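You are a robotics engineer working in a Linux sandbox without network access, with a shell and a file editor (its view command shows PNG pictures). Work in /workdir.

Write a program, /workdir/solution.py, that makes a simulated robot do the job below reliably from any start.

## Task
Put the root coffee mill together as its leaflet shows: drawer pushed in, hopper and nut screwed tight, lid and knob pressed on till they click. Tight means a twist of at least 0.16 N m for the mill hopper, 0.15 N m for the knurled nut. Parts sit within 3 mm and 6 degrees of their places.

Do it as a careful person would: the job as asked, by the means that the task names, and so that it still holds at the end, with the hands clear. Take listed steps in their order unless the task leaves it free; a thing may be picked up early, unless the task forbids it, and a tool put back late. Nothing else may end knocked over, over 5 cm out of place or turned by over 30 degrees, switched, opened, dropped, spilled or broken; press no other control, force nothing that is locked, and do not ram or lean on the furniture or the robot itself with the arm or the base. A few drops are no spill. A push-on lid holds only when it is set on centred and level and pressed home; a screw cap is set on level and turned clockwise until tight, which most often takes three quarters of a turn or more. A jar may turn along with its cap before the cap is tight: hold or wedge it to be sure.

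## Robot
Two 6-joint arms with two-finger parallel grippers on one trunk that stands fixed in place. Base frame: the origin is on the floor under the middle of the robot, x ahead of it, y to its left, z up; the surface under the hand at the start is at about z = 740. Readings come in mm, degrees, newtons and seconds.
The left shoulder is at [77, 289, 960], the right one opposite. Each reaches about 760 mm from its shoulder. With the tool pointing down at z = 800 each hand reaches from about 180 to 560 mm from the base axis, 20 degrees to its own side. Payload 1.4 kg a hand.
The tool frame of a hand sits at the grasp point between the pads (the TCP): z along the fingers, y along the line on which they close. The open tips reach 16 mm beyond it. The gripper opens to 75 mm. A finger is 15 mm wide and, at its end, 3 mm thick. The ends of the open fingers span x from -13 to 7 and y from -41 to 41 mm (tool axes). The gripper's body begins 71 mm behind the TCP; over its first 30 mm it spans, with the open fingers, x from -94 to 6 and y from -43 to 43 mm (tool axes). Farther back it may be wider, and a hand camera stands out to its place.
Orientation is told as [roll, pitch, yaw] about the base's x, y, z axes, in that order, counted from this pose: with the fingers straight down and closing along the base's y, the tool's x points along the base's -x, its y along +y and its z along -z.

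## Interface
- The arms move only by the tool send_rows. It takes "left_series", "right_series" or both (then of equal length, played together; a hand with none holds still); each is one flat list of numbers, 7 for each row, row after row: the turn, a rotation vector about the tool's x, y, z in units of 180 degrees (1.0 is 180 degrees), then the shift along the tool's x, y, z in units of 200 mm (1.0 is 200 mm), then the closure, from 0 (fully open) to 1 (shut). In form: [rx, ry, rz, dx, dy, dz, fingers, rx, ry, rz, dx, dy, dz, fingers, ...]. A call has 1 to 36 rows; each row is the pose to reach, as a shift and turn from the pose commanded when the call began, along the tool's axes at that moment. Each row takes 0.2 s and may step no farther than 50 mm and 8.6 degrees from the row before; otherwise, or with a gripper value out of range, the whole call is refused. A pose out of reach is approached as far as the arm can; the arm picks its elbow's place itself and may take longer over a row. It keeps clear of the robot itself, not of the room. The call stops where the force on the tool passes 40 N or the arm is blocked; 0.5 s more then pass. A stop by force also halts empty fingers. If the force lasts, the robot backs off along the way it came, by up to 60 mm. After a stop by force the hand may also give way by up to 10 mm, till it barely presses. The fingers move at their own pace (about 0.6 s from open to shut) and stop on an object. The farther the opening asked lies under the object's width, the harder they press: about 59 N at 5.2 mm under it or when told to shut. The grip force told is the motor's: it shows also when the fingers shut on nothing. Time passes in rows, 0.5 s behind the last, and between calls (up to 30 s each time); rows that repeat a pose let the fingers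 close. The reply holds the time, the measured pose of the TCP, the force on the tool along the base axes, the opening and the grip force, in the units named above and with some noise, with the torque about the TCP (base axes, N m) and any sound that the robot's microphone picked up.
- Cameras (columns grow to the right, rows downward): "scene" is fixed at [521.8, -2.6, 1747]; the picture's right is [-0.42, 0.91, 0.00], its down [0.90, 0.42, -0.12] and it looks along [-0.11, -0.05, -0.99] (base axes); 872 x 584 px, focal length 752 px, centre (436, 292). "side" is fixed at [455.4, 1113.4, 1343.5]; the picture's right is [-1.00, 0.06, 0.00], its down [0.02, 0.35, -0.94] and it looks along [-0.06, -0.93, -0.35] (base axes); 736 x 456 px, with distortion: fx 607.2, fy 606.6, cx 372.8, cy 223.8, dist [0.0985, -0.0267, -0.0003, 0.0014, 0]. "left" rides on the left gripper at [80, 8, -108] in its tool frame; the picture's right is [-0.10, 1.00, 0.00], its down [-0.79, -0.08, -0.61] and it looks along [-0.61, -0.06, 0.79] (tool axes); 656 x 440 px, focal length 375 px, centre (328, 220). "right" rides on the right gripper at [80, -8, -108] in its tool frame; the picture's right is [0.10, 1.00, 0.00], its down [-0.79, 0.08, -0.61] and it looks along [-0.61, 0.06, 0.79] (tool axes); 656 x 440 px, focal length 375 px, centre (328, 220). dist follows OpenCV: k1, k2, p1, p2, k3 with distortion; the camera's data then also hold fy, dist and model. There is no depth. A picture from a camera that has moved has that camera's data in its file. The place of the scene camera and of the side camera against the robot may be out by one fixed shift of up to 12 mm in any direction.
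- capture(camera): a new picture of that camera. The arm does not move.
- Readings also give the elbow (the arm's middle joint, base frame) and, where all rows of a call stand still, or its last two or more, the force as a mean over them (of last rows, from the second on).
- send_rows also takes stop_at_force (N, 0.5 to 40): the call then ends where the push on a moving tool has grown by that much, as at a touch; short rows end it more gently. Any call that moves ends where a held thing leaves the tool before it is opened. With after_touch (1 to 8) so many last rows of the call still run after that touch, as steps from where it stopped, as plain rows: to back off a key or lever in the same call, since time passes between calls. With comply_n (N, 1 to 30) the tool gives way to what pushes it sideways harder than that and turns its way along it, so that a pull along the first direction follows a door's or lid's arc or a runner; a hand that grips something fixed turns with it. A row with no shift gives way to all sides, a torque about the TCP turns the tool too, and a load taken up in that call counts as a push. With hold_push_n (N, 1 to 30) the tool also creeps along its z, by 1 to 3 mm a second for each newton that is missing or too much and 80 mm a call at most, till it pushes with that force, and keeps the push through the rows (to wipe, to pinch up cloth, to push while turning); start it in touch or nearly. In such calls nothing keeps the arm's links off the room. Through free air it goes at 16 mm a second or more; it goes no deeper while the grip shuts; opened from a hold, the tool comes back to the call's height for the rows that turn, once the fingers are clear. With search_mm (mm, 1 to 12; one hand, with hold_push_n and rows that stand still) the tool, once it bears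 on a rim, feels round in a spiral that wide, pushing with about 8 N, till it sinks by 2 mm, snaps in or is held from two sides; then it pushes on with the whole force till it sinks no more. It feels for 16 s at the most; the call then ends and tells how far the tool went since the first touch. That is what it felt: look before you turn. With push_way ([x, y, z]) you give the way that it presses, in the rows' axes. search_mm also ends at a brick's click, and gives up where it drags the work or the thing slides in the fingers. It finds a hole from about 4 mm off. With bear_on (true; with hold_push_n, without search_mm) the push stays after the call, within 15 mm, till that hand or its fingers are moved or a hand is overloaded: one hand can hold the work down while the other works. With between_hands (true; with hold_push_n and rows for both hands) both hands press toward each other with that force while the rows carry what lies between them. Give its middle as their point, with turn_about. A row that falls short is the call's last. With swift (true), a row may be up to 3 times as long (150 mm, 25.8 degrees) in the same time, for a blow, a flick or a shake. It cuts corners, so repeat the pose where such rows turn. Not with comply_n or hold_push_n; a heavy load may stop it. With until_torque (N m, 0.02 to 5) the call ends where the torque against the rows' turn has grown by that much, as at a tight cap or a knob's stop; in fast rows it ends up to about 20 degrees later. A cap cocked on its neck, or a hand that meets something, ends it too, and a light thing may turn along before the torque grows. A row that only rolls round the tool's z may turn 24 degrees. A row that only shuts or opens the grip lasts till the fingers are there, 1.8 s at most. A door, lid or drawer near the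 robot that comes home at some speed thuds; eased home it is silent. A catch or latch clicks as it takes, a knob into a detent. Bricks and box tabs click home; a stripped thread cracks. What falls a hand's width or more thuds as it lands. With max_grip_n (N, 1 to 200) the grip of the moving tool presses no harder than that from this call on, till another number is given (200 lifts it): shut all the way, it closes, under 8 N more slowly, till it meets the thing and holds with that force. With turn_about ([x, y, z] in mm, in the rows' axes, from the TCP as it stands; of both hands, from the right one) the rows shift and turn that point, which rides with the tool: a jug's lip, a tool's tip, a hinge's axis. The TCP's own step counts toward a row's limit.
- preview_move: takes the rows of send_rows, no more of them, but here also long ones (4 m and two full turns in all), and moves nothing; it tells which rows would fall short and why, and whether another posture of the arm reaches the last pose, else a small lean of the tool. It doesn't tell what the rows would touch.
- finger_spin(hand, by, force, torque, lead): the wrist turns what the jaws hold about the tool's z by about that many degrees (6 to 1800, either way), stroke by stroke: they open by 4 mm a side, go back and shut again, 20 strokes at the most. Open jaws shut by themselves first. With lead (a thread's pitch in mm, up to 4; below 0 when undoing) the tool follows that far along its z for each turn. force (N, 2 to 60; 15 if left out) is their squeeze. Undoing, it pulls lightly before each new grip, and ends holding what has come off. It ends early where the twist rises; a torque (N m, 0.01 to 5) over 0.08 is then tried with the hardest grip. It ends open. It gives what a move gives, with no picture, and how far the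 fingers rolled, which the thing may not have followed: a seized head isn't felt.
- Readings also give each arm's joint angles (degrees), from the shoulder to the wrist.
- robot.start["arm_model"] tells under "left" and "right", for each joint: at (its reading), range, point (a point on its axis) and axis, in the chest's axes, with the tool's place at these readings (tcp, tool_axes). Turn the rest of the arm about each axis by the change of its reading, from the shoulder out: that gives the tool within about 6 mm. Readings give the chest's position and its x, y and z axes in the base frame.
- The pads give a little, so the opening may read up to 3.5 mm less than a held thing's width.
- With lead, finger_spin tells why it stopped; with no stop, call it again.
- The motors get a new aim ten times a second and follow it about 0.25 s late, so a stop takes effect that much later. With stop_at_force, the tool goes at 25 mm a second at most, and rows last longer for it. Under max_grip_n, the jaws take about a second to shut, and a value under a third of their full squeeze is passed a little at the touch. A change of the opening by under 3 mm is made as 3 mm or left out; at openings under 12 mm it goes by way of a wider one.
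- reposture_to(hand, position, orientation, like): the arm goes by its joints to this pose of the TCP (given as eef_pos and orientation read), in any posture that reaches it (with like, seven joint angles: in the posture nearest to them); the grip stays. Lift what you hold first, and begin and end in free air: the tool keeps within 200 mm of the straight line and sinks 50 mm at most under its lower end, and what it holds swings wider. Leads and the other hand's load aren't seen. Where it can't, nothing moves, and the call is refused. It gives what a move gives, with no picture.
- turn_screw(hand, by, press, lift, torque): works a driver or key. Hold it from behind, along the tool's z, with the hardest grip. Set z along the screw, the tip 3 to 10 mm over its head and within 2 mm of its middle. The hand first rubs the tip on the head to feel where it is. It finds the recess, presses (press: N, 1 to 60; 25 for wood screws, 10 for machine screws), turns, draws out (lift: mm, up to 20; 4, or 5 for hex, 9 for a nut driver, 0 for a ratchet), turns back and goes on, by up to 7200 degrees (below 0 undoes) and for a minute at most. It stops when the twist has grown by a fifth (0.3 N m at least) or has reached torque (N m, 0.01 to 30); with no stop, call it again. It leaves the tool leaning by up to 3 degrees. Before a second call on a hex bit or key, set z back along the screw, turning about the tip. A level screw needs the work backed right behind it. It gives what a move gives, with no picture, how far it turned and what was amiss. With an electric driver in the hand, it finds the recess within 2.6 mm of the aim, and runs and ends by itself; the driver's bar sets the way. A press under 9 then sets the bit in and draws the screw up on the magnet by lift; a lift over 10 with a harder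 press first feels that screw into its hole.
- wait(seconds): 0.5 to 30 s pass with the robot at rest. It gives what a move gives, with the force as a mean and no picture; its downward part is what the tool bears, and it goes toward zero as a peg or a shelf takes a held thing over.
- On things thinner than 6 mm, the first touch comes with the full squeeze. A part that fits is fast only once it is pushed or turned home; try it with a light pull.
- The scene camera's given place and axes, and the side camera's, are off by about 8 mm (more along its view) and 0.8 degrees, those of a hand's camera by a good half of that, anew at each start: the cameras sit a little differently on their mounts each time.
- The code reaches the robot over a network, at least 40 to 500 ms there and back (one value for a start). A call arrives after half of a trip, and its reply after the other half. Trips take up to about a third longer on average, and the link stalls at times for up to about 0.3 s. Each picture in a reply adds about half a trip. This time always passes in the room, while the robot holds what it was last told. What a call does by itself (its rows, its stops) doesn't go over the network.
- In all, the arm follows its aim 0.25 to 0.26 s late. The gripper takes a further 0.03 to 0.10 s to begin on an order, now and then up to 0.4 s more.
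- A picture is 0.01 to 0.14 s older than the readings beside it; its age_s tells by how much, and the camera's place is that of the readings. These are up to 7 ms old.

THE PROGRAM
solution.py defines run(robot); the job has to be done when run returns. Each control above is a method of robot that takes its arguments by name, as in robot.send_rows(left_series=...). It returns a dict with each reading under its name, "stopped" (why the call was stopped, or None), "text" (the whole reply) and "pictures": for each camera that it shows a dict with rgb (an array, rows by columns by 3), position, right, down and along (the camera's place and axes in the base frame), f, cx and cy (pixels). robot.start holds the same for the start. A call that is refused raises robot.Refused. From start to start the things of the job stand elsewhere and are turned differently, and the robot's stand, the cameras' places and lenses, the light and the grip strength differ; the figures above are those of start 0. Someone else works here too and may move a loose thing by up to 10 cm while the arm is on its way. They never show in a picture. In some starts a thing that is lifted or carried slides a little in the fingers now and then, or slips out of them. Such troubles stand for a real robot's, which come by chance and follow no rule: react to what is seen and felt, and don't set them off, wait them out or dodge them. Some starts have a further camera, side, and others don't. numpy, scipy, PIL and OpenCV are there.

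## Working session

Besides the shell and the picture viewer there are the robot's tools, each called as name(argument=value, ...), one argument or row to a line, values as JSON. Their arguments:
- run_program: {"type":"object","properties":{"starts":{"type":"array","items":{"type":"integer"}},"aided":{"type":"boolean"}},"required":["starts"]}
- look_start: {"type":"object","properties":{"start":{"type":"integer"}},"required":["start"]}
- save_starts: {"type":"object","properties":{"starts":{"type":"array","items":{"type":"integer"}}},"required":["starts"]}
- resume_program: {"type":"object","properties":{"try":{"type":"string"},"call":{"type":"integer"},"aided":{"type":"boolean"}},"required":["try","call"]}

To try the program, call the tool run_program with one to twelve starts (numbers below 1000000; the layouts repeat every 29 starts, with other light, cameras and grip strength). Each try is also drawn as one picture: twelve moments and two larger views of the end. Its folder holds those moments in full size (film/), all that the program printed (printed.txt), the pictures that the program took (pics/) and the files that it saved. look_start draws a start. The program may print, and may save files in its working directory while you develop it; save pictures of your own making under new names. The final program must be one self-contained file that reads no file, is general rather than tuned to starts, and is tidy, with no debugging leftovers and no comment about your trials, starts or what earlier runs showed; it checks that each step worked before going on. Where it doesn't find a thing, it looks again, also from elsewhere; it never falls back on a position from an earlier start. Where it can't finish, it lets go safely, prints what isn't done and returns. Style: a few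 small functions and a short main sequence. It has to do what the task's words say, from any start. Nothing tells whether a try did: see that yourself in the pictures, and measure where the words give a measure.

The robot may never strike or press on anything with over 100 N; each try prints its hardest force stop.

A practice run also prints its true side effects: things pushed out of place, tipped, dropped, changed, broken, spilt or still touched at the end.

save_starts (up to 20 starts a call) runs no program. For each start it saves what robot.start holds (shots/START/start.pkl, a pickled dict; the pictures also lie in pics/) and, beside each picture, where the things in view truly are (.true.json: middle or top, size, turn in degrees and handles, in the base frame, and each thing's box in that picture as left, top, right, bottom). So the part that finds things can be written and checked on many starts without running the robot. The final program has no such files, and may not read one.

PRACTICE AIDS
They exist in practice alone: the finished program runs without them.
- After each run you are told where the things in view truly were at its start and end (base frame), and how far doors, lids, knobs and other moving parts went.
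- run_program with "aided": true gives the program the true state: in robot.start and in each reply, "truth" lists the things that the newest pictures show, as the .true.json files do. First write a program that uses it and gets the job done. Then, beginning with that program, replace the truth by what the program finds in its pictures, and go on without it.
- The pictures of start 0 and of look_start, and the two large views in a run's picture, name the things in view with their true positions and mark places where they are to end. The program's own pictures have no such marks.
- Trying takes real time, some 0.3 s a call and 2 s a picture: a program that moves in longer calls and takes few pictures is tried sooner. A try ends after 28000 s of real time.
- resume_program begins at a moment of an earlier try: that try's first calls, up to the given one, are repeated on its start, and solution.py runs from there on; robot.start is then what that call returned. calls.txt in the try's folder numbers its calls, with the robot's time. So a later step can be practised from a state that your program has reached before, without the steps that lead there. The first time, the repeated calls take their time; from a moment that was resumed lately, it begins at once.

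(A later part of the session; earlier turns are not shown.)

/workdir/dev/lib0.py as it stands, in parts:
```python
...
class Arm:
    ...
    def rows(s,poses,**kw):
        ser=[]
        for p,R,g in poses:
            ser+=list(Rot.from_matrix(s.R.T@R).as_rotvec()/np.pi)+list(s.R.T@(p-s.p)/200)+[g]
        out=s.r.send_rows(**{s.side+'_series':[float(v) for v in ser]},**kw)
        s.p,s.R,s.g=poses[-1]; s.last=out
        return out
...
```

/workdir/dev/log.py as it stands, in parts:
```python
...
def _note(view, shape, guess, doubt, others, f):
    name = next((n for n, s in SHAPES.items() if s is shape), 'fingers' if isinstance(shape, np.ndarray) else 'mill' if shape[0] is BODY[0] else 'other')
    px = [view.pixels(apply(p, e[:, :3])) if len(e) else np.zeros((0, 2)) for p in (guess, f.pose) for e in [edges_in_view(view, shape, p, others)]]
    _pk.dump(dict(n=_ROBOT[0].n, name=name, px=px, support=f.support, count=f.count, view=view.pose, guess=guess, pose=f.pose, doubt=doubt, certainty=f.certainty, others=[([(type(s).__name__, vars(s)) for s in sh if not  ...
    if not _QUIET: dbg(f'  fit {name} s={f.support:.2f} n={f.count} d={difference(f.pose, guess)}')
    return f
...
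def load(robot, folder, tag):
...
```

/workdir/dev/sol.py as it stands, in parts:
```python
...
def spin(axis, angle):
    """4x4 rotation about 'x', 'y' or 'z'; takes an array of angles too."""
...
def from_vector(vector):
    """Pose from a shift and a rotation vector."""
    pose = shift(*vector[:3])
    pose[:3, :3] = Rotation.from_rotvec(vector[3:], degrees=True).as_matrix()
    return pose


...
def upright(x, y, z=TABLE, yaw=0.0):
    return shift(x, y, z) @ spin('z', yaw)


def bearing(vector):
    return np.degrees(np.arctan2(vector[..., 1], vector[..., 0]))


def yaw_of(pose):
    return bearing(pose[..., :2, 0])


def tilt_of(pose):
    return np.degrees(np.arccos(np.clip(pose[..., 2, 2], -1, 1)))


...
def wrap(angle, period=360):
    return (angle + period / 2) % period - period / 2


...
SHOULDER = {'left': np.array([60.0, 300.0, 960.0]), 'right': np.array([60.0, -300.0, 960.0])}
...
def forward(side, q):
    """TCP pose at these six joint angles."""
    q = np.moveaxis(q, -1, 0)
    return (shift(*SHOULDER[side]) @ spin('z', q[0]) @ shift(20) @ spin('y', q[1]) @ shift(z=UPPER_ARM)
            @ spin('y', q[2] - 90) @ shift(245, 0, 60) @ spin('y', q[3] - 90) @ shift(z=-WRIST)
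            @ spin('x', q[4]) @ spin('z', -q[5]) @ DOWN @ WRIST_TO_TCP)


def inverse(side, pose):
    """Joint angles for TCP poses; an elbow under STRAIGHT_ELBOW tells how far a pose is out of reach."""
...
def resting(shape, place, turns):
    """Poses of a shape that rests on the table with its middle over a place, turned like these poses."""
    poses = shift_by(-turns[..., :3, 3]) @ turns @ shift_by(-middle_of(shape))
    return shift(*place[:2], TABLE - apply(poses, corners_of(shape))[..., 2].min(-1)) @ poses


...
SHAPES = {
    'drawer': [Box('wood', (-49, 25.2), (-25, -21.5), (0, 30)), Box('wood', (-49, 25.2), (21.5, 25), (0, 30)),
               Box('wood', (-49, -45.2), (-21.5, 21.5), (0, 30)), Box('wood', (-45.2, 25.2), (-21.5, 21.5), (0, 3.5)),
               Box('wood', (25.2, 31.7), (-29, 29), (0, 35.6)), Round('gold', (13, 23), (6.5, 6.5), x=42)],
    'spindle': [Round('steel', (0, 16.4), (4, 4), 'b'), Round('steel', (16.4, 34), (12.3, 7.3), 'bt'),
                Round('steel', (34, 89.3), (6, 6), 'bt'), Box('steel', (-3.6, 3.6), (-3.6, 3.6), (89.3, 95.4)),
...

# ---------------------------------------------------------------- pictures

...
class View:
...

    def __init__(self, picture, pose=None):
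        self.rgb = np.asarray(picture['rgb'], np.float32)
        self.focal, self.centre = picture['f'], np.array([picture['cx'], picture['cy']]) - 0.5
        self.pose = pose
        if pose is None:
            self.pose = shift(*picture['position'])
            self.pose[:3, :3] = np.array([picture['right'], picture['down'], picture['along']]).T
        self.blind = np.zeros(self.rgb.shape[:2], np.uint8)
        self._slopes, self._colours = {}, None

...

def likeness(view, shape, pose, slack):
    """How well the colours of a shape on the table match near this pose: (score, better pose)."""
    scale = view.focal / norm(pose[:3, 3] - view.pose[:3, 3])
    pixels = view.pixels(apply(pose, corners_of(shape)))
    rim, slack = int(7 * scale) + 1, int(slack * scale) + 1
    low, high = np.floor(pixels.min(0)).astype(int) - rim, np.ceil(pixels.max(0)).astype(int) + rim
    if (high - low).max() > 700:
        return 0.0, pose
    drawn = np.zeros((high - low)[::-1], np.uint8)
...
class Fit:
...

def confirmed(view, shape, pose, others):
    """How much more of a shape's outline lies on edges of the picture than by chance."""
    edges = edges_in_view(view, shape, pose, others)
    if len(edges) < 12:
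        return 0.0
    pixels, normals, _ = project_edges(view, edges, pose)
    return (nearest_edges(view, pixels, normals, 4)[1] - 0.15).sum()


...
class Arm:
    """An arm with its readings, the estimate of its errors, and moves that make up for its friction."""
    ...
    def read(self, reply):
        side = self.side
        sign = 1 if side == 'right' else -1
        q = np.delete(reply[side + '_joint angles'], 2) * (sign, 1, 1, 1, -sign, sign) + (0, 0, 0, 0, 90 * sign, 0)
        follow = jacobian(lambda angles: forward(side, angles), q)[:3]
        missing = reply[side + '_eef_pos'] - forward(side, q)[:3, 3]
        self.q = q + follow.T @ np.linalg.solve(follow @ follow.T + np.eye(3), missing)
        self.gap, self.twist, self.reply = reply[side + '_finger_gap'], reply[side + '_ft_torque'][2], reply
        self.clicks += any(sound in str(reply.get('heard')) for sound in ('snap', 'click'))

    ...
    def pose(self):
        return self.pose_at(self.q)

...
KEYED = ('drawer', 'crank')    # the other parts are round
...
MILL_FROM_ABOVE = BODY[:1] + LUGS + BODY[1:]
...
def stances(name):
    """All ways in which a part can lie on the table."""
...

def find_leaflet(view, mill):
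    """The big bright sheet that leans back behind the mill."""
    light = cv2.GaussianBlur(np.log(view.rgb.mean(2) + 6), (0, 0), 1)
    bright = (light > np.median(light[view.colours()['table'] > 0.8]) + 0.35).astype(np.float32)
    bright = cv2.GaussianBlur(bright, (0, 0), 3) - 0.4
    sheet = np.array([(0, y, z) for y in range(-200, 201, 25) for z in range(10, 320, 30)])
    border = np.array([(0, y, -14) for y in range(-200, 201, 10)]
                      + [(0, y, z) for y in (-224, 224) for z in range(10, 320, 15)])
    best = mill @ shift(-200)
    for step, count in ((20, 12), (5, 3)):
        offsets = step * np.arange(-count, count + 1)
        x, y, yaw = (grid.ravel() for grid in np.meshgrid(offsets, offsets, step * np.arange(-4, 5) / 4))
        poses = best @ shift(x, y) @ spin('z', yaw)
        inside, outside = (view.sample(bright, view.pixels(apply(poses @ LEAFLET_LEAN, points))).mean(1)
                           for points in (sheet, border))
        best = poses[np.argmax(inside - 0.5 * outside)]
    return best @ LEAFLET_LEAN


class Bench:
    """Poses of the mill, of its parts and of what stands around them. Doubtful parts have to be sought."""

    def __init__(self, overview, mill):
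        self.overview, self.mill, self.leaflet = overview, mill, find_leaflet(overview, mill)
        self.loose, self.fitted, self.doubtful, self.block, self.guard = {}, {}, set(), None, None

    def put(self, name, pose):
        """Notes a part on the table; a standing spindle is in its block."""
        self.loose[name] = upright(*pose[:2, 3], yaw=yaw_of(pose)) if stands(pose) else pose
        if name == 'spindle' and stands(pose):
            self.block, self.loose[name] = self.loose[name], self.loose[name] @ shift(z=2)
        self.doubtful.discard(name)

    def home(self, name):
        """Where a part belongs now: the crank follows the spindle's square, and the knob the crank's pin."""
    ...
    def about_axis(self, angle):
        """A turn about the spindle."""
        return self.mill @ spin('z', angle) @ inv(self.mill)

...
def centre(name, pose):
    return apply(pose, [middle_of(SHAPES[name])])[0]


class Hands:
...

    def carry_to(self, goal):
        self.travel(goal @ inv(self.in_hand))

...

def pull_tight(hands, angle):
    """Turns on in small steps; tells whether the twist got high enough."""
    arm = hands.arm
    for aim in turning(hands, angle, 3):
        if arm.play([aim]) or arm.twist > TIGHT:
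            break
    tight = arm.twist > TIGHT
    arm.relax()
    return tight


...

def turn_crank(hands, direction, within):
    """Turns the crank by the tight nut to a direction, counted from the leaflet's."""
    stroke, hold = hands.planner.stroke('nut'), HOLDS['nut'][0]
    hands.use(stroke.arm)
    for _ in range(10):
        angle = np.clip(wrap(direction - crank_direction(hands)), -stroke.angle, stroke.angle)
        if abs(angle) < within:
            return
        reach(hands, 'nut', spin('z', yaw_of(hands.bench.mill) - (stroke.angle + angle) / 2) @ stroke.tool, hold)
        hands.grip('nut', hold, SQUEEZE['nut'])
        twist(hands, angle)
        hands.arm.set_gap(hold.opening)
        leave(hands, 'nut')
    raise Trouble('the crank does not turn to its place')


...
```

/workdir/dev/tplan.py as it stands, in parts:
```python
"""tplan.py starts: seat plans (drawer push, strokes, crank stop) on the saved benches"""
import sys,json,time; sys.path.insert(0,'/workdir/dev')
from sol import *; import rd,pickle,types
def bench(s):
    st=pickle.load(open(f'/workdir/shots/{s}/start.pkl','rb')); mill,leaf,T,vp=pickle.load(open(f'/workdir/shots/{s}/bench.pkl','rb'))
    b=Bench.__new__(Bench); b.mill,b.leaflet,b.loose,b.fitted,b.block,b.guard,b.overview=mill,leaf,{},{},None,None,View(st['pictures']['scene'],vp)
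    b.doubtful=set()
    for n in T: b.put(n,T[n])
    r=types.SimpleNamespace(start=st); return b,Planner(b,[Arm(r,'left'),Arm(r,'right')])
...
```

```bash
cd /workdir; sed -i 's/others = self.in_view(\[name\] + \[.block.\] \* in_block)/others = self.in_view([name, '"'block'"'] if in_block else [name])/' src/7_hands.py
cat > dev/fake.py <<'EOF'
"""fake.py start [part:roll:dip ...]: the program against a kinematic stand-in with stubbed vision; catches crashes"""
import sys,os,pickle,types; sys.path.insert(0,'/workdir/dev'); os.makedirs('/tmp/fake',exist_ok=True); os.chdir('/tmp/fake')
G={'__name__':'fake'}; exec(compile(open('/workdir/dev/sol.py').read(),'/workdir/dev/sol.py','exec'),G); globals().update({k:v for k,v in G.items() if k[:2]!='__'})
s=int(sys.argv[1]); SLIP={a.split(':')[0]:list(map(float,a.split(':')[1:])) for a in sys.argv[2:]}
st=pickle.load(open(f'/workdir/shots/{s}/start.pkl','rb')); mill,leaf,T,vp=pickle.load(open(f'/workdir/shots/{s}/bench.pkl','rb')); H=[]; rnd=np.random.default_rng(s+len(str(SLIP)))
callers=lambda:[f.f_code.co_name for f in iter((lambda F=[sys._getframe()]:(F.append(F[-1].f_back),F[-1])[1]),None)]
class R:
    class Refused(Exception): pass
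    def __init__(s): s.start=st; s.state=dict(st); s.pose={d:forward(d,Arm(s,d).q) for d in SHOULDER}; s.t=0
    def capture(s,camera): return dict(s.state,pictures={camera:st['pictures'][camera]},heard=None,stopped=None)
    def send_rows(s,**k):
        d='left' if 'left_series' in k else 'right'; rows=np.reshape(k[d+'_series'],(-1,7)); r=rows[-1]; C=callers(); h=H[0] if H else None; s.t+=0.2*len(rows)+0.8
        s.pose[d]=s.pose[d]@from_vector(np.r_[r[3:6]*200,r[:3]*180]); q=inverse(d,s.pose[d]); g=1 if d=='right' else -1
        o=s.state; o[d+'_joint angles']=np.insert((q-(0,0,0,0,90*g,0))*(g,1,1,1,-g,g),2,0); o[d+'_eef_pos']=s.pose[d][:3,3]; o.update(stopped=None,text='',heard=None,t=s.t,pictures={}); o[d+'_ft_torque']=[0,0,0.5*('pull_tight' in C)]
        if 'grip' in C:
            f=sys._getframe()
            while f.f_code.co_name!='grip': f=f.f_back
            o[d+'_finger_gap']=f.f_locals['hold'].width-1
        elif 'set_gap' in C: o[d+'_finger_gap']=75*(1-r[6])
        if 'press' in C: o['heard']='snap'
        if 'twist' in C and 'tighten' in C: o['stopped']='torque'
        if h and h.held in SLIP and 'carry_to' in C:
            n=h.held; roll,dip=SLIP.pop(n); o.update(stopped='left the tool'); o[d+'_finger_gap']=0
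            TRUE[n]=resting(SHAPES[n],h.origin[:2,3]+(60*(n=='spindle'),0)+rnd.normal(0,12,2),spin('z',rnd.uniform(0,360))@spin('x',roll)@spin('y',dip))
        return dict(o)
TRUE={}
G['fit']=lambda view,shape,guess,doubt,others=():Fit(guess,np.eye(6)*100,0.6,200)
G['confirmed']=lambda view,shape,pose,others:-abs(wrap(yaw_of(pose)-yaw_of(H[0].bench.fitted['crank'])))-tilt_of(pose)
G['likeness']=lambda view,shape,pose,slack:(0.5,pose)
G['search']=lambda view,shape,near,radius,turns,claimed=0:[(0.6,resting(shape,near,turns[0]) if shape is not MILL_FROM_ABOVE else mill)]
G['find_leaflet']=lambda *a:leaf
def survey(b,view,names):
    view.pose=vp
    for n in names: b.put(n,b.loose.get(n,T[n]))
Bench.survey=survey
def after(owner,name,fn):
    old=owner[name] if isinstance(owner,dict) else getattr(owner,name)
    def new(*a,**k): r=old(*a,**k); fn(r,*a,**k); return r
    new.__name__=name; owner.__setitem__(name,new) if isinstance(owner,dict) else setattr(owner,name,new)
after(Hands,'__init__',lambda r,h,robot:H.append(h))
after(Hands,'overview',lambda v,h:setattr(v,'pose',vp))
def ex(r,h,n,g):
    p=TRUE.pop(n,g); t=tilt_of(p)
    if 0<t<50 and n!='spindle': p=upright(*centre(n,p)[:2],yaw=yaw_of(p))
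    elif n in KEYED: p=resting(SHAPES[n],centre(n,p),max(stances(n),key=lambda o:np.trace((inv(o)@p)[:3,:3])))
    elif t>1: p=resting(SHAPES[n],centre(n,p),spin('z',bearing(p[:3,2]))@spin('y',180 if t>150 else 95 if n=='spindle' else 90))
    h.bench.put(n,p)
after(Hands,'examine',ex)
def lv(r,h,n):
    b=h.bench
    if n!='drawer': b.fitted[n]=upright(*b.home(n)[:3,3],yaw_of(b.fitted[n]))
after(G,'leave',lv)
def tw(r,h,a):
    if 'turn_crank' in callers(): h.bench.fitted['crank']=h.bench.about_axis(a)@h.bench.fitted['crank']
after(G,'twist',tw)
exec(open('/workdir/dev/log.py').read(),G); G['run'](R())
EOF
dev/build.sh dev/log.py; cd dev; export OMP_NUM_THREADS=1; time python3 fake.py 2 2>&1 | tail -20; grep -v " fit \| follow \| AT \|SEEN" /tmp/fake/dbg.txt | cut -c1-120 | tail -20
```

```text
The mill is put together.
[400] turn_crank 0
[401] EVENT {'arm_model': "{'left': {'at': [-35.61, 5.25, 0.0, 97.0, 77.8, 90.31, -35.08], 'range': [[-148.0, 173.0], [-
[402] EVENT {'arm_model': "{'left': {'at': [-35.61, 5.25, 0.0, 97.0, 77.8, 90.31, -35.08], 'range': [[-148.0, 173.0], [-
[403] EVENT {'arm_model': "{'left': {'at': [-35.61, 5.25, 0.0, 97.0, 77.8, 90.31, -35.08], 'range': [[-148.0, 173.0], [-
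[404] EVENT {'arm_model': "{'left': {'at': [-35.61, 5.25, 0.0, 97.0, 77.8, 90.31, -35.08], 'range': [[-148.0, 173.0], [-
[405] t=982 reach nut
[406] EVENT {'arm_model': "{'left': {'at': [-35.61, 5.25, 0.0, 97.0, 77.8, 90.31, -35.08], 'range': [[-148.0, 173.0], [-
[407] EVENT {'arm_model': "{'left': {'at': [-35.61, 5.25, 0.0, 97.0, 77.8, 90.31, -35.08], 'range': [[-148.0, 173.0], [-
[409] EVENT {'arm_model': "{'left': {'at': [-35.61, 5.25, 0.0, 97.0, 77.8, 90.31, -35.08], 'range': [[-148.0, 173.0], [-
[411] EVENT {'arm_model': "{'left': {'at': [-35.61, 5.25, 0.0, 97.0, 77.8, 90.31, -35.08], 'range': [[-148.0, 173.0], [-
[412] EVENT {'arm_model': "{'left': {'at': [-35.61, 5.25, 0.0, 97.0, 77.8, 90.31, -35.08], 'range': [[-148.0, 173.0], [-
[412]    TWIST False T [0. 0. 0.] F [-0.1, -0.4, 0.4] lag [-0.   0.1  0.  -0.   0.   0. ] gap 24
[413] EVENT {'arm_model': "{'left': {'at': [-35.61, 5.25, 0.0, 97.0, 77.8, 90.31, -35.08], 'range': [[-148.0, 173.0], [-
[413] t=997 leave nut
[414] EVENT {'arm_model': "{'left': {'at': [-35.61, 5.25, 0.0, 97.0, 77.8, 90.31, -35.08], 'range': [[-148.0, 173.0], [-
[415] EVENT {'arm_model': "{'left': {'at': [-35.61, 5.25, 0.0, 97.0, 77.8, 90.31, -35.08], 'range': [[-148.0, 173.0], [-
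[416] t=1007 STEP let_go hands
[417] EVENT {'arm_model': "{'left': {'at': [-35.61, 5.25, 0.0, 97.0, 77.8, 90.31, -35.08], 'range': [[-148.0, 173.0], [-
[418] EVENT {'arm_model': "{'left': {'at': [-35.61, 5.25, 0.0, 97.0, 77.8, 90.31, -35.08], 'range': [[-148.0, 173.0], [-
[418] t=1016 END cpu 34 wall 34
real	0m34.286s
user	0m33.777s
sys	0m0.444s
```

```bash
cd /workdir/dev; sed -i "s/s.state=dict(st);/s.state=dict(st); s.state.pop('arm_model');/" fake.py; export OMP_NUM_THREADS=1; timeout 500 python3 fake.py 0 drawer:90:0 spindle:0:95 burr:0:90 hopper:0:90 lid:0:180 spacer:0:90 crank:90:0 nut:0:180 knob:0:90 2>&1 | tail -20; grep "CARRY\|TROUBLE\|EXAM\|END" /tmp/fake/dbg.txt | cut -c1-120 | head -80
```

```text
Trouble with the drawer: the right arm did not arrive: left the tool
Trouble with the drawer: the left arm did not arrive: left the tool
Trouble with the spindle: the right arm did not arrive: left the tool
Trouble with the burr: the right arm did not arrive: left the tool
Trouble with the hopper: the right arm did not arrive: left the tool
Trouble with the spacer: the right arm did not arrive: left the tool
Trouble with the crank: the right arm did not arrive: left the tool
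Trouble with the nut: the right arm did not arrive: left the tool
Trouble with the knob: the left arm did not arrive: left the tool
The mill is put together.
[17] CARRY lid right pitch 0 0 cost 3.5 tip 10 ('aside', array([284.2, -55.6]), 0)
[27] TROUBLE the right arm did not arrive: left the tool
[39]    EXAM lid True [283.9 -55.9 748.9] -> [411.7 -55.5 748.9] tilt 180
[39] CARRY lid left pitch 45 -35 cost 34.8 tip 4 ('aside', array([244.6, -29.4]), 100)
[64]    EXAM lid True [244.4 -29.2 748.9] -> [244.4 -29.2 748.9] tilt 0
[64] CARRY drawer left pitch 30 30 cost 1.7 tip 10 SEAT
[78] TROUBLE the left arm did not arrive: left the tool
[90]    EXAM drawer True [416.2 -35.6 757.8] -> [451.6 111.3 769. ] tilt 90
[90] CARRY drawer left pitch 5 55 cost 25.3 tip 29 ('aside', array([ 338.7, -380.7]), 45)
[115]    EXAM drawer True [ 338.8 -381.4  757.8] -> [ 338.8 -381.4  757.8] tilt 0
[115] CARRY drawer right pitch 0 0 cost 0.9 tip 10 SEAT
[149] CARRY spindle right pitch 15 15 cost 0.7 tip 55 SEAT
[163] TROUBLE the right arm did not arrive: left the tool
[175]    EXAM spindle True [ 492.7 -111.4  791.8] -> [ 435.4 -191.8  749.2] tilt 95
[175] CARRY spindle right pitch 23 -72 cost 11.2 tip 2 SEAT
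[202] CARRY burr right pitch 23 23 cost 4.5 tip 7 SEAT
[214] TROUBLE the right arm did not arrive: left the tool
[226]    EXAM burr True [ 492.3 -111.7  748. ] -> [ 603.6 -137.3  758.9] tilt 90
[226] CARRY burr right pitch 33 33 cost 25.6 tip 13 ('aside', array([ 404.2, -386. ]), 45)
[247]    EXAM burr True [ 404.3 -385.9  748. ] -> [ 404.3 -385.9  748. ] tilt 0
[247] CARRY burr right pitch 23 23 cost 1.9 tip 7 SEAT
[274] CARRY hopper right pitch 45 45 cost 4.8 tip 22 SEAT
[285] TROUBLE the right arm did not arrive: left the tool
[297]    EXAM hopper True [ 492.5 -111.6  765. ] -> [649. -19. 769.] tilt 90
[297] CARRY hopper left pitch 53 58 cost 34.8 tip 33 ('aside', array([314.5, -14. ]), 85)
[322]    EXAM hopper True [314.5 -14.  765. ] -> [314.5 -14.  765. ] tilt 0
[322] CARRY hopper right pitch 23 23 cost 0.9 tip 22 SEAT
[364] CARRY lid right pitch 23 23 cost 0.9 tip 10 SEAT
[400] CARRY spacer right pitch 23 23 cost 0.9 tip 2 SEAT
[411] TROUBLE the right arm did not arrive: left the tool
[423]    EXAM spacer True [ 492.  -111.6  744.5] -> [434.9  64.8 751.1] tilt 90
[423] CARRY spacer left pitch 50 -25 cost 9.5 tip 5 ('aside', array([379.9,  87.2]), 15)
[448]    EXAM spacer True [379.7  87.4 744.5] -> [379.7  87.4 744.5] tilt 0
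[448] CARRY spacer right pitch 23 23 cost 0.9 tip 2 SEAT
[486] CARRY crank right pitch 15 15 cost 1.4 tip 1 SEAT
[497] TROUBLE the right arm did not arrive: left the tool
[518]    EXAM crank True [ 491.8 -111.2  752.8] -> [295.1   6.2 750. ] tilt 90
[518] CARRY crank right pitch 5 35 cost 23.8 tip 4 ('aside', array([ 376.4, -441.9]), 45)
[540]    EXAM crank True [ 377.4 -442.   752.8] -> [ 377.4 -442.   752.8] tilt 0
[540] CARRY crank right pitch 23 23 cost 1.1 tip 1 SEAT
[567] CARRY nut right pitch 23 23 cost 1.0 tip 4 SEAT
[578] TROUBLE the right arm did not arrive: left the tool
[590]    EXAM nut True [ 492.  -110.8  748.5] -> [ 283.1 -115.8  748.5] tilt 180
[590] CARRY nut left pitch 45 -35 cost 34.7 tip 2 ('aside', array([267.4,  -3.4]), 100)
[616]    EXAM nut True [267.2  -3.2 748.5] -> [267.2  -3.2 748.5] tilt 0
[616] CARRY nut right pitch 23 23 cost 1.0 tip 4 SEAT
[688] CARRY knob left pitch 30 30 cost 2.2 tip 11 SEAT
[701] TROUBLE the left arm did not arrive: left the tool
[713]    EXAM knob True [428.9 -94.9 754.6] -> [590.  109.  752.5] tilt 90
[726] CARRY knob left pitch 23 42 cost 27.4 tip 6 ('aside', array([346.5,   2.1]), 70)
[750]    EXAM knob True [346.4   2.  754.6] -> [346.4   2.  754.6] tilt 0
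[750] CARRY knob right pitch 15 15 cost 0.4 tip 11 SEAT
[785] t=2072 END cpu 128 wall 129
```

```bash
cd /workdir; ls; wc -l src/*.py; ls runs | tail -5
```

```text
dev
pics
runs
shots
solution.py
src
start0
  127 src/1_geometry.py
  207 src/2_shapes.py
  236 src/3_vision.py
  202 src/4_arm.py
  164 src/5_bench.py
  360 src/6_plan.py
  314 src/7_hands.py
  362 src/8_job.py
 1972 total
030_start1
030_start2
030_start4
031_start2
031_start7
```

```bash
cd /workdir; cat src/4_arm.py src/5_bench.py
```

```text
# ---------------------------------------------------------------- the arms

ROW_LIMIT = np.array([45.0, 8.0])
STIFFNESS = np.array([80, 80, 80, 10, 10, 10.0])    # N m per radian
# How far the arm may be from its readings: six joint offsets and the shift of its base.
ERROR_SPREAD = np.array([2, 2, 2, 2, 2, 2, 15, 15, 3.0])


def jacobian(function, x):
    """How a pose follows the entries of x, in base axes."""
    return difference(function(x + 1e-3 * np.eye(len(x))), function(x)).T / 1e-3


def step_sizes(poses):
    """Length and turn of each step of a path."""
    steps = to_vector(inv(poses[:-1]) @ poses[1:])
    return np.c_[norm(steps[:, :3], axis=1), norm(steps[:, 3:], axis=1)]


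def sag(q):
    """The part of the joints' droop that changes with the posture."""
    return np.sin(np.radians([0, q[1], 0, q[1:4].sum(), 0, 0])) * (0, -0.66, 0, -0.5, 0, 0)


def resample(path, marks, places):
    return np.stack([np.interp(places, marks, joint) for joint in path.T], -1)


class Arm:
    """An arm with its readings, the estimate of its errors, and moves that make up for its friction."""

    def __init__(self, robot, side):
        self.robot, self.side = robot, side
        self.errors, self.doubt = np.zeros(len(ERROR_SPREAD)), np.diag(ERROR_SPREAD ** 2)
        self.closure, self.mount, self.clicks = 0.0, MOUNT[side], 0
        self.read(robot.start)
        self.seen_at = self.command = self.q
        self.droop, self.droop_doubt, self.cut_short = np.zeros(6), 0.1, None

    def read(self, reply):
        side = self.side
        sign = 1 if side == 'right' else -1
        q = np.delete(reply[side + '_joint angles'], 2) * (sign, 1, 1, 1, -sign, sign) + (0, 0, 0, 0, 90 * sign, 0)
        follow = jacobian(lambda angles: forward(side, angles), q)[:3]
        missing = reply[side + '_eef_pos'] - forward(side, q)[:3, 3]
        self.q = q + follow.T @ np.linalg.solve(follow @ follow.T + np.eye(3), missing)
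        self.gap, self.twist, self.reply = reply[side + '_finger_gap'], reply[side + '_ft_torque'][2], reply
        self.clicks += any(sound in str(reply.get('heard')) for sound in ('snap', 'click'))

    def pose_at(self, q, errors=None):
        """True TCP pose at these joint readings."""
        errors = self.errors if errors is None else errors
        return shift(*errors[..., 6:9].T) @ forward(self.side, q + errors[..., :6])

    def joints_for(self, poses):
        return inverse(self.side, shift(*-self.errors[6:9]) @ poses) - self.errors[:6]

    @property
    def pose(self):
        return self.pose_at(self.q)

    def play(self, aims, **options):
        """Commands joint angles, one row each unless they lie too far apart. Tells why if the call is cut short."""
        aims = np.vstack([self.command, aims])
        marks = np.r_[0, np.cumsum(np.ceil((step_sizes(forward(self.side, aims)) / ROW_LIMIT).max(1) + 1e-6))]
        poses = forward(self.side, resample(aims, marks, np.arange(marks[-1] + 1)))
        self.command = aims[-1]
        for begin in range(0, len(poses) - 1, 36):
            moves = to_vector(inv(poses[begin]) @ poses[begin + 1:begin + 37])
            rows = np.c_[moves[:, 3:] / 180, moves[:, :3] / 200, np.full(len(moves), self.closure)]
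            self.read(self.robot.send_rows(**{self.side + '_series': rows.ravel().tolist()}, **options))
            if self.reply['stopped'] or 'out of reach' in self.reply['text']:
                self.command, self.cut_short = self.q + self.droop, self.reply['stopped'] or 'out of reach'
                return self.cut_short
        return None

    def tremor(self, rows):
        """A fading to and fro of the command, about as wide as the joints' friction, which keeps them from sticking."""
        reach = norm(self.pose[:2, 3] - SHOULDER[self.side][:2])
        fading = np.interp(np.arange(rows), (rows - 13, rows - 2, rows - 1), (1.3, 0.9, 0))
        signs = (-1.0) ** (np.arange(rows)[::-1] + 1 >> 1)
        return np.outer(fading * signs, (0.35, 0.5 + 0.0021 * reach, -0.95, 0.85, 0.75, 0.55))

    def follow(self, path, speed=30.0, free=True):
        """Follows joint angles at so many mm a row. A move that ends free shows how far the arm droops."""
        if self.cut_short and not self.play(self.command + self.tremor(10)):
            self.command, self.cut_short = self.q + self.droop, None
        start = self.command - self.droop
        self.droop = self.droop + sag(path[-1]) - sag(start)
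        path = np.vstack([start, path])
        path = resample(path, np.arange(len(path)), np.linspace(0, len(path) - 1, 4 * len(path) - 3))
        marks = np.r_[0, np.cumsum((step_sizes(forward(self.side, path)) / (speed, speed / 4.5)).max(1) + 1e-6)]
        count = int(marks[-1]) + 2
        pace = np.r_[np.minimum(np.minimum(np.arange(count), np.arange(count)[::-1]) + 1, 3), np.zeros(12)]
        aims = resample(path, marks, marks[-1] * np.cumsum(pace) / pace.sum()) + self.droop
        rows = len(aims) if speed < 15 else 13
        aims[-rows:] += self.tremor(rows)
        if self.play(aims):
            raise Trouble(f'the {self.side} arm did not arrive: {self.cut_short}')
        self.droop_doubt += 0.03 ** 2 + (0.005 * abs(path[-1] - start).max()) ** 2
        if free:
            self.droop_doubt += 0.3 * max(np.mean((path[-1] - self.q) ** 2) - 0.3 ** 2, 0)
            share = self.droop_doubt / (self.droop_doubt + 0.3 ** 2)
            self.droop = self.droop + share * (path[-1] - self.q)
            self.droop_doubt *= 1 - share

    def move(self, goal, point=np.eye(4), speed=8.0, free=True):
        """Moves a frame on the tool straight to a goal."""
        start = self.pose @ point
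        way = to_vector(inv(start) @ goal)
        poses = np.array([start @ from_vector(way * share) for share in np.linspace(0.2, 1, 5)])
        path = self.joints_for(poses @ inv(point))
        if room_to_limits(path[-1]) < -3:
            raise Trouble(f'a pose is out of reach of the {self.side} arm')
        self.follow(path, speed, free)

    def raised(self, pose, heights, elbow=38):
        """Joint angles with a pose lifted by these heights, drawn in where the elbow would get too straight."""
        outward = pose[:2, 3] - SHOULDER[self.side][:2]
        pull = -np.outer(outward / norm(outward), np.arange(0, 300, 2))
        q = self.joints_for(shift(*pull, np.array(heights)[:, None]) @ pose)
        elbow = np.clip(self.joints_for(pose)[2] - 0.1, JOINT_LOW[2], elbow)
        return np.clip(q[np.arange(len(q)), (q[..., 2] >= elbow).argmax(1)], JOINT_LOW, JOINT_HIGH)

    def lift(self, height):
        self.follow(self.raised(self.pose, np.linspace(0, height, 6)[1:], JOINT_LOW[2]), speed=8)

    def is_at(self, goal, within, point=np.eye(4)):
        """Whether a frame on the tool is at a goal: sideways, in height and in angle."""
        error = difference(goal, self.pose @ point)
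        return norm(error[:2]) < within[0] and abs(error[2]) < within[1] and norm(error[3:]) < within[2]

    def settle(self, goal, within):
        droop = self.droop
        for _ in range(4):
            if not self.is_at(goal, within):
                self.move(goal)
        if not self.is_at(goal, (8, 12, 6)):
            self.droop = droop
            raise Trouble(f'the {self.side} hand is held up')

    def preload(self, force, point=np.eye(4)):
        """How far the command must lie beyond the joints for a frame on the tool to push with a force."""
        levers = jacobian(lambda q: self.pose_at(q) @ point, self.q)[:3] * np.degrees(1e-3)
        return np.degrees(force @ levers / STIFFNESS)

    def lean(self, force, point):
        """Pushes with a frame on the tool, trembling so that it does not stick."""
        if self.play(self.q + self.droop + self.preload(force, point) + self.tremor(12)):
            raise Trouble(f'the {self.side} arm was stopped: {self.cut_short}')

    def relax(self):
        """Takes the strain out of a hand that is in touch."""
        self.play(np.linspace(self.command, self.q + self.droop, 4)[1:])

    def set_gap(self, gap, **options):
        self.closure = float(np.clip(1 - gap / 75, 0, 1))
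        self.play([self.command] * 2, **options)

    def look(self):
        """A picture of the hand camera, placed by the present estimate."""
        view = HandView(self.robot.capture(camera=self.side)['pictures'][self.side], self.mount, self.gap)
        view.pose = self.pose @ self.mount
        return view

    def calibrate_camera(self):
        """Finds how the camera sits on the hand from the outline of the fingers."""
        view = View(self.robot.capture(camera=self.side)['pictures'][self.side], MOUNT[self.side])
        edges = np.vstack([line(a, b) for finger in fingers(self.gap) for a, b in zip(finger[:5], finger[1:6])])
        found = fit(view, edges, np.eye(4), spread(4.5, 3, 5.5, 0.25, 0.25, 0.25))
        self.mount = inv(found.pose) @ MOUNT[self.side]
        return found.support

    def appearance(self, pose):
        """How a thing at this pose seems to move with each of the arm's errors."""
        moved = self.pose @ inv(self.pose_at(self.q, self.errors + 1e-3 * np.eye(len(self.errors)))) @ pose
        return to_vector(inv(pose) @ moved).T / 1e-3

    def observe(self, view, shape, pose, freedom, others=(), guess=None, least=0.3):
        """Fits a thing that is at this pose but for its freedom, and corrects the errors, the view and that pose.

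        Returns None if the picture does not confirm the thing.
        """
        travelled, self.seen_at = min(abs(self.q - self.seen_at).max(), 60), self.q
        self.doubt[:6, :6] += np.eye(6) * (0.07 ** 2 + (0.01 * travelled) ** 2)
        follow = self.appearance(pose)
        doubt = follow @ self.doubt @ follow.T + freedom
        found = fit(view, shape, pose if guess is None else guess, doubt, others)
        if found.support < least:
            return None
        in_tool, start, offset = inv(self.pose) @ found.pose, self.errors, np.zeros(6)
        noise = inv(found.certainty / 3 + 1e-4 * np.eye(6))
        for _ in range(3):
            follow, now = self.appearance(pose), pose @ from_vector(offset)
            gain = inv(follow @ self.doubt @ follow.T + freedom + noise)
            miss = to_vector(inv(now) @ self.pose @ in_tool) + follow @ (self.errors - start) + offset
            self.errors, offset = start + self.doubt @ follow.T @ gain @ miss, freedom @ gain @ miss
        self.doubt -= self.doubt @ follow.T @ gain @ follow @ self.doubt
        view.pose = self.pose @ self.mount
        return pose @ from_vector(offset)


# ---------------------------------------------------------------- what is where

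KEYED = ('drawer', 'crank')    # the other parts are round
PERIOD = {'drawer': 360, 'crank': 360, 'spindle': 90}    # the spindle stands in a square block
MILL_FROM_ABOVE = BODY[:1] + LUGS + BODY[1:]
SPINDLE_IN_BLOCK = BLOCK + [Round('steel', (30, 105), (5, 4))]
# How parts can come to lie, as (roll, dip).
STANCES = {'drawer': [(0, 0), (90, 0), (180, 0), (-90, 0), (0, -90)], 'crank': [(0, 0), (90, 0), (180, 13), (-90, 0)],
           'spindle': [(0, 0), (0, 95), (0, 78)], 'spacer': [(0, 0), (0, 45), (0, 90)]}
# Where the parts belong, in the mill's frame.
HOMES = {'drawer': shift(19, 0, 11.2), 'spindle': shift(z=64.2), 'burr': shift(z=80), 'hopper': shift(z=80),
         'lid': shift(z=125), 'spacer': shift(z=142.7), 'crank': upright(0, 0, 152.8, 90), 'nut': shift(z=161),
         'knob': shift(0, PIN, 160.5)}


def yaws(period=360, step=15):
    return spin('z', np.arange(0, period or 1, step))


def stances(name):
    """All ways in which a part can lie on the table."""
    turns = []
    for roll, dip in STANCES.get(name, [(0, dip) for dip in range(0, 181, 30)]):
        count = 18 if name in KEYED or name == 'spindle' and dip else max(1, round(14 * np.sin(np.radians(dip))))
        turns.append(yaws(360, 360 / count) @ spin('x', roll) @ spin('y', dip))
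    return np.concatenate(turns)


def tumbling(name, pose, place, turn):
    """Freedom of a part that may tip over on the table, in its own axes."""
    follow = np.eye(6)
    follow[:3] = np.c_[pose[:3, :3].T, -np.radians(np.cross(np.eye(3), middle_of(SHAPES[name]))).T]
    return follow @ spread(place, place, place / 3, turn, turn, turn if name in KEYED else 0.01) @ follow.T


def on_table(name, pose, place, turn):
    """Freedom of a part on the table."""
    if stands(pose):
        return spread(place, place, 0.2, 0.1, 0.1, turn if name in PERIOD else 0.01)
    return tumbling(name, pose, place, turn)


def find_mill(views):
    """Its drawer side is the one toward the robot."""
    for view in views:
        for score, mill in search(view, MILL_FROM_ABOVE, (480, 0), 560, yaws(180))[:1]:
            if score > 0.3:
                return mill if mill[:2, 0] @ mill[:2, 3] < 0 else mill @ spin('z', 180)
    raise Trouble('the mill was not found')


def find_leaflet(view, mill):
    """The big bright sheet that leans back behind the mill."""
    light = cv2.GaussianBlur(np.log(view.rgb.mean(2) + 6), (0, 0), 1)
    bright = (light > np.median(light[view.colours()['table'] > 0.8]) + 0.35).astype(np.float32)
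    bright = cv2.GaussianBlur(bright, (0, 0), 3) - 0.4
    sheet = np.array([(0, y, z) for y in range(-200, 201, 25) for z in range(10, 320, 30)])
    border = np.array([(0, y, -14) for y in range(-200, 201, 10)]
                      + [(0, y, z) for y in (-224, 224) for z in range(10, 320, 15)])
    best = mill @ shift(-200)
    for step, count in ((20, 12), (5, 3)):
        offsets = step * np.arange(-count, count + 1)
        x, y, yaw = (grid.ravel() for grid in np.meshgrid(offsets, offsets, step * np.arange(-4, 5) / 4))
        poses = best @ shift(x, y) @ spin('z', yaw)
        inside, outside = (view.sample(bright, view.pixels(apply(poses @ LEAFLET_LEAN, points))).mean(1)
                           for points in (sheet, border))
        best = poses[np.argmax(inside - 0.5 * outside)]
    return best @ LEAFLET_LEAN


class Bench:
    """Poses of the mill, of its parts and of what stands around them. Doubtful parts have to be sought."""

    def __init__(self, overview, mill):
        self.overview, self.mill, self.leaflet = overview, mill, find_leaflet(overview, mill)
        self.loose, self.fitted, self.doubtful, self.block, self.guard = {}, {}, set(), None, None

    def put(self, name, pose):
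        """Notes a part on the table; a standing spindle is in its block."""
        self.loose[name] = upright(*pose[:2, 3], yaw=yaw_of(pose)) if stands(pose) else pose
        if name == 'spindle' and stands(pose):
            self.block, self.loose[name] = self.loose[name], self.loose[name] @ shift(z=2)
        self.doubtful.discard(name)

    def home(self, name):
        """Where a part belongs now: the crank follows the spindle's square, and the knob the crank's pin."""
        home = self.mill @ HOMES[name]
        if name == 'crank' and 'spindle' in self.fitted:
            return upright(*home[:3, 3], yaw_of(self.fitted['spindle']))
        if name == 'knob' and 'crank' in self.fitted:
            return upright(*apply(self.fitted['crank'], [(PIN, 0, 22)])[0, :2], home[2, 3])
        return home

    def things(self, without=()):
        """(shape, pose) of everything that is known, by name."""
        things = {name: (SHAPES[name], pose) for name, pose in {**self.loose, **self.fitted}.items()}
        things.update(mill=(BODY + LUGS, self.mill), leaflet=(LEAFLET, self.leaflet), shelf=(SHELF, np.eye(4)))
        if self.block is not None:
            things['block'] = BLOCK, self.block
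        if self.guard is not None:
            things['guard'] = SHUT_HAND, self.guard.pose
        return {name: thing for name, thing in things.items() if name not in without}

    def assembly(self, names):
        """The mill with these fitted parts as one shape."""
        return BODY + [Placed(SHAPES[name], inv(self.mill) @ self.fitted[name]) for name in names]

    def about_axis(self, angle):
        """A turn about the spindle."""
        return self.mill @ spin('z', angle) @ inv(self.mill)

    def distances(self, points, without=()):
        """Each thing's name with how far the points are from it, up to 30 mm."""
        flat = points.reshape(-1, 3)
        for name, (shape, pose) in self.things(without).items():
            corners = apply(pose, corners_of(shape))
            near = np.flatnonzero(flat[:, 2] < corners[:, 2].max() + 30)
            near = near[((flat[near] > corners.min(0) - 30) & (flat[near] < corners.max(0) + 30)).all(1)]
            local, distance = apply(inv(pose), flat[near]), np.full(len(flat), 30.0)
            distance[near] = np.min([distance[near]] + [solid.distance(local) for solid in shape], 0)
            yield name, distance.reshape(points.shape[:-1])

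    def room(self, poses, hand, without=()):
        """Spare room between the hand at these TCP poses and each thing; the fingertips may touch the table."""
        (local, needed), points = hand, apply(poses, hand[0])
        room = {name: (distance - needed).min(-1) for name, distance in self.distances(points, without)}
        return {**room, 'table': (points[..., 2] - TABLE - needed)[..., local[:, 2] < 0].min(-1)}

    def bare_spots(self):
        """Places on the table around the mill, each with the radius that is bare there."""
        steps = np.arange(-400, 401, 4.0)
        grid = np.dstack([*np.meshgrid(self.mill[0, 3] + steps, self.mill[1, 3] + steps), np.full((201, 201), TABLE)])
        table = self.overview.sample(self.overview.colours()['table'], self.overview.pixels(grid))
        bare = cv2.morphologyEx((table > 0.4).astype(np.uint8), cv2.MORPH_CLOSE, np.ones((3, 3)))
        radius = 4 * cv2.distanceTransform(np.pad(bare, 1), cv2.DIST_L2, 3)[1:-1, 1:-1]
        return grid[::6, ::6].reshape(-1, 3), radius[::6, ::6].ravel()

    def claimed(self, view, without=()):
        """The pixels of the things whose place is sure."""
        image = np.zeros_like(view.blind)
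        for shape, pose in self.things([*without, *self.doubtful, 'shelf', 'leaflet']).values():
            paint(view, shape, pose, image)
        return image

    def survey(self, view, names):
        """Looks for these parts standing on the table; the likeliest finds claim their pixels first."""
        self.doubtful.update(names)
        claimed = self.claimed(view, ['block'] * ('spindle' in names))
        shapes = {name: SPINDLE_IN_BLOCK if name == 'spindle' else SHAPES[name] for name in names}
        finds = [(score, name, pose) for name, shape in shapes.items()
                 for score, pose in search(view, shape, self.mill[:2, 3], 440, yaws(PERIOD.get(name)), claimed)]
        for score, name, pose in sorted(finds, key=first, reverse=True):
            drawn = np.zeros_like(claimed)
            paint(view, shapes[name], pose, drawn)
            if score > 0.45 and name in self.doubtful and (claimed[drawn > 0] > 0).mean() < 0.4:
                claimed |= drawn
                self.put(name, pose)

    def sightings(self, view, name, near, radius):
        """Poses in which a view may show a doubtful part, however it lies."""
        found = search(view, SHAPES[name], near, radius, stances(name), self.claimed(view))
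        return [pose for score, pose in found[:2] if score > 0.3]
```

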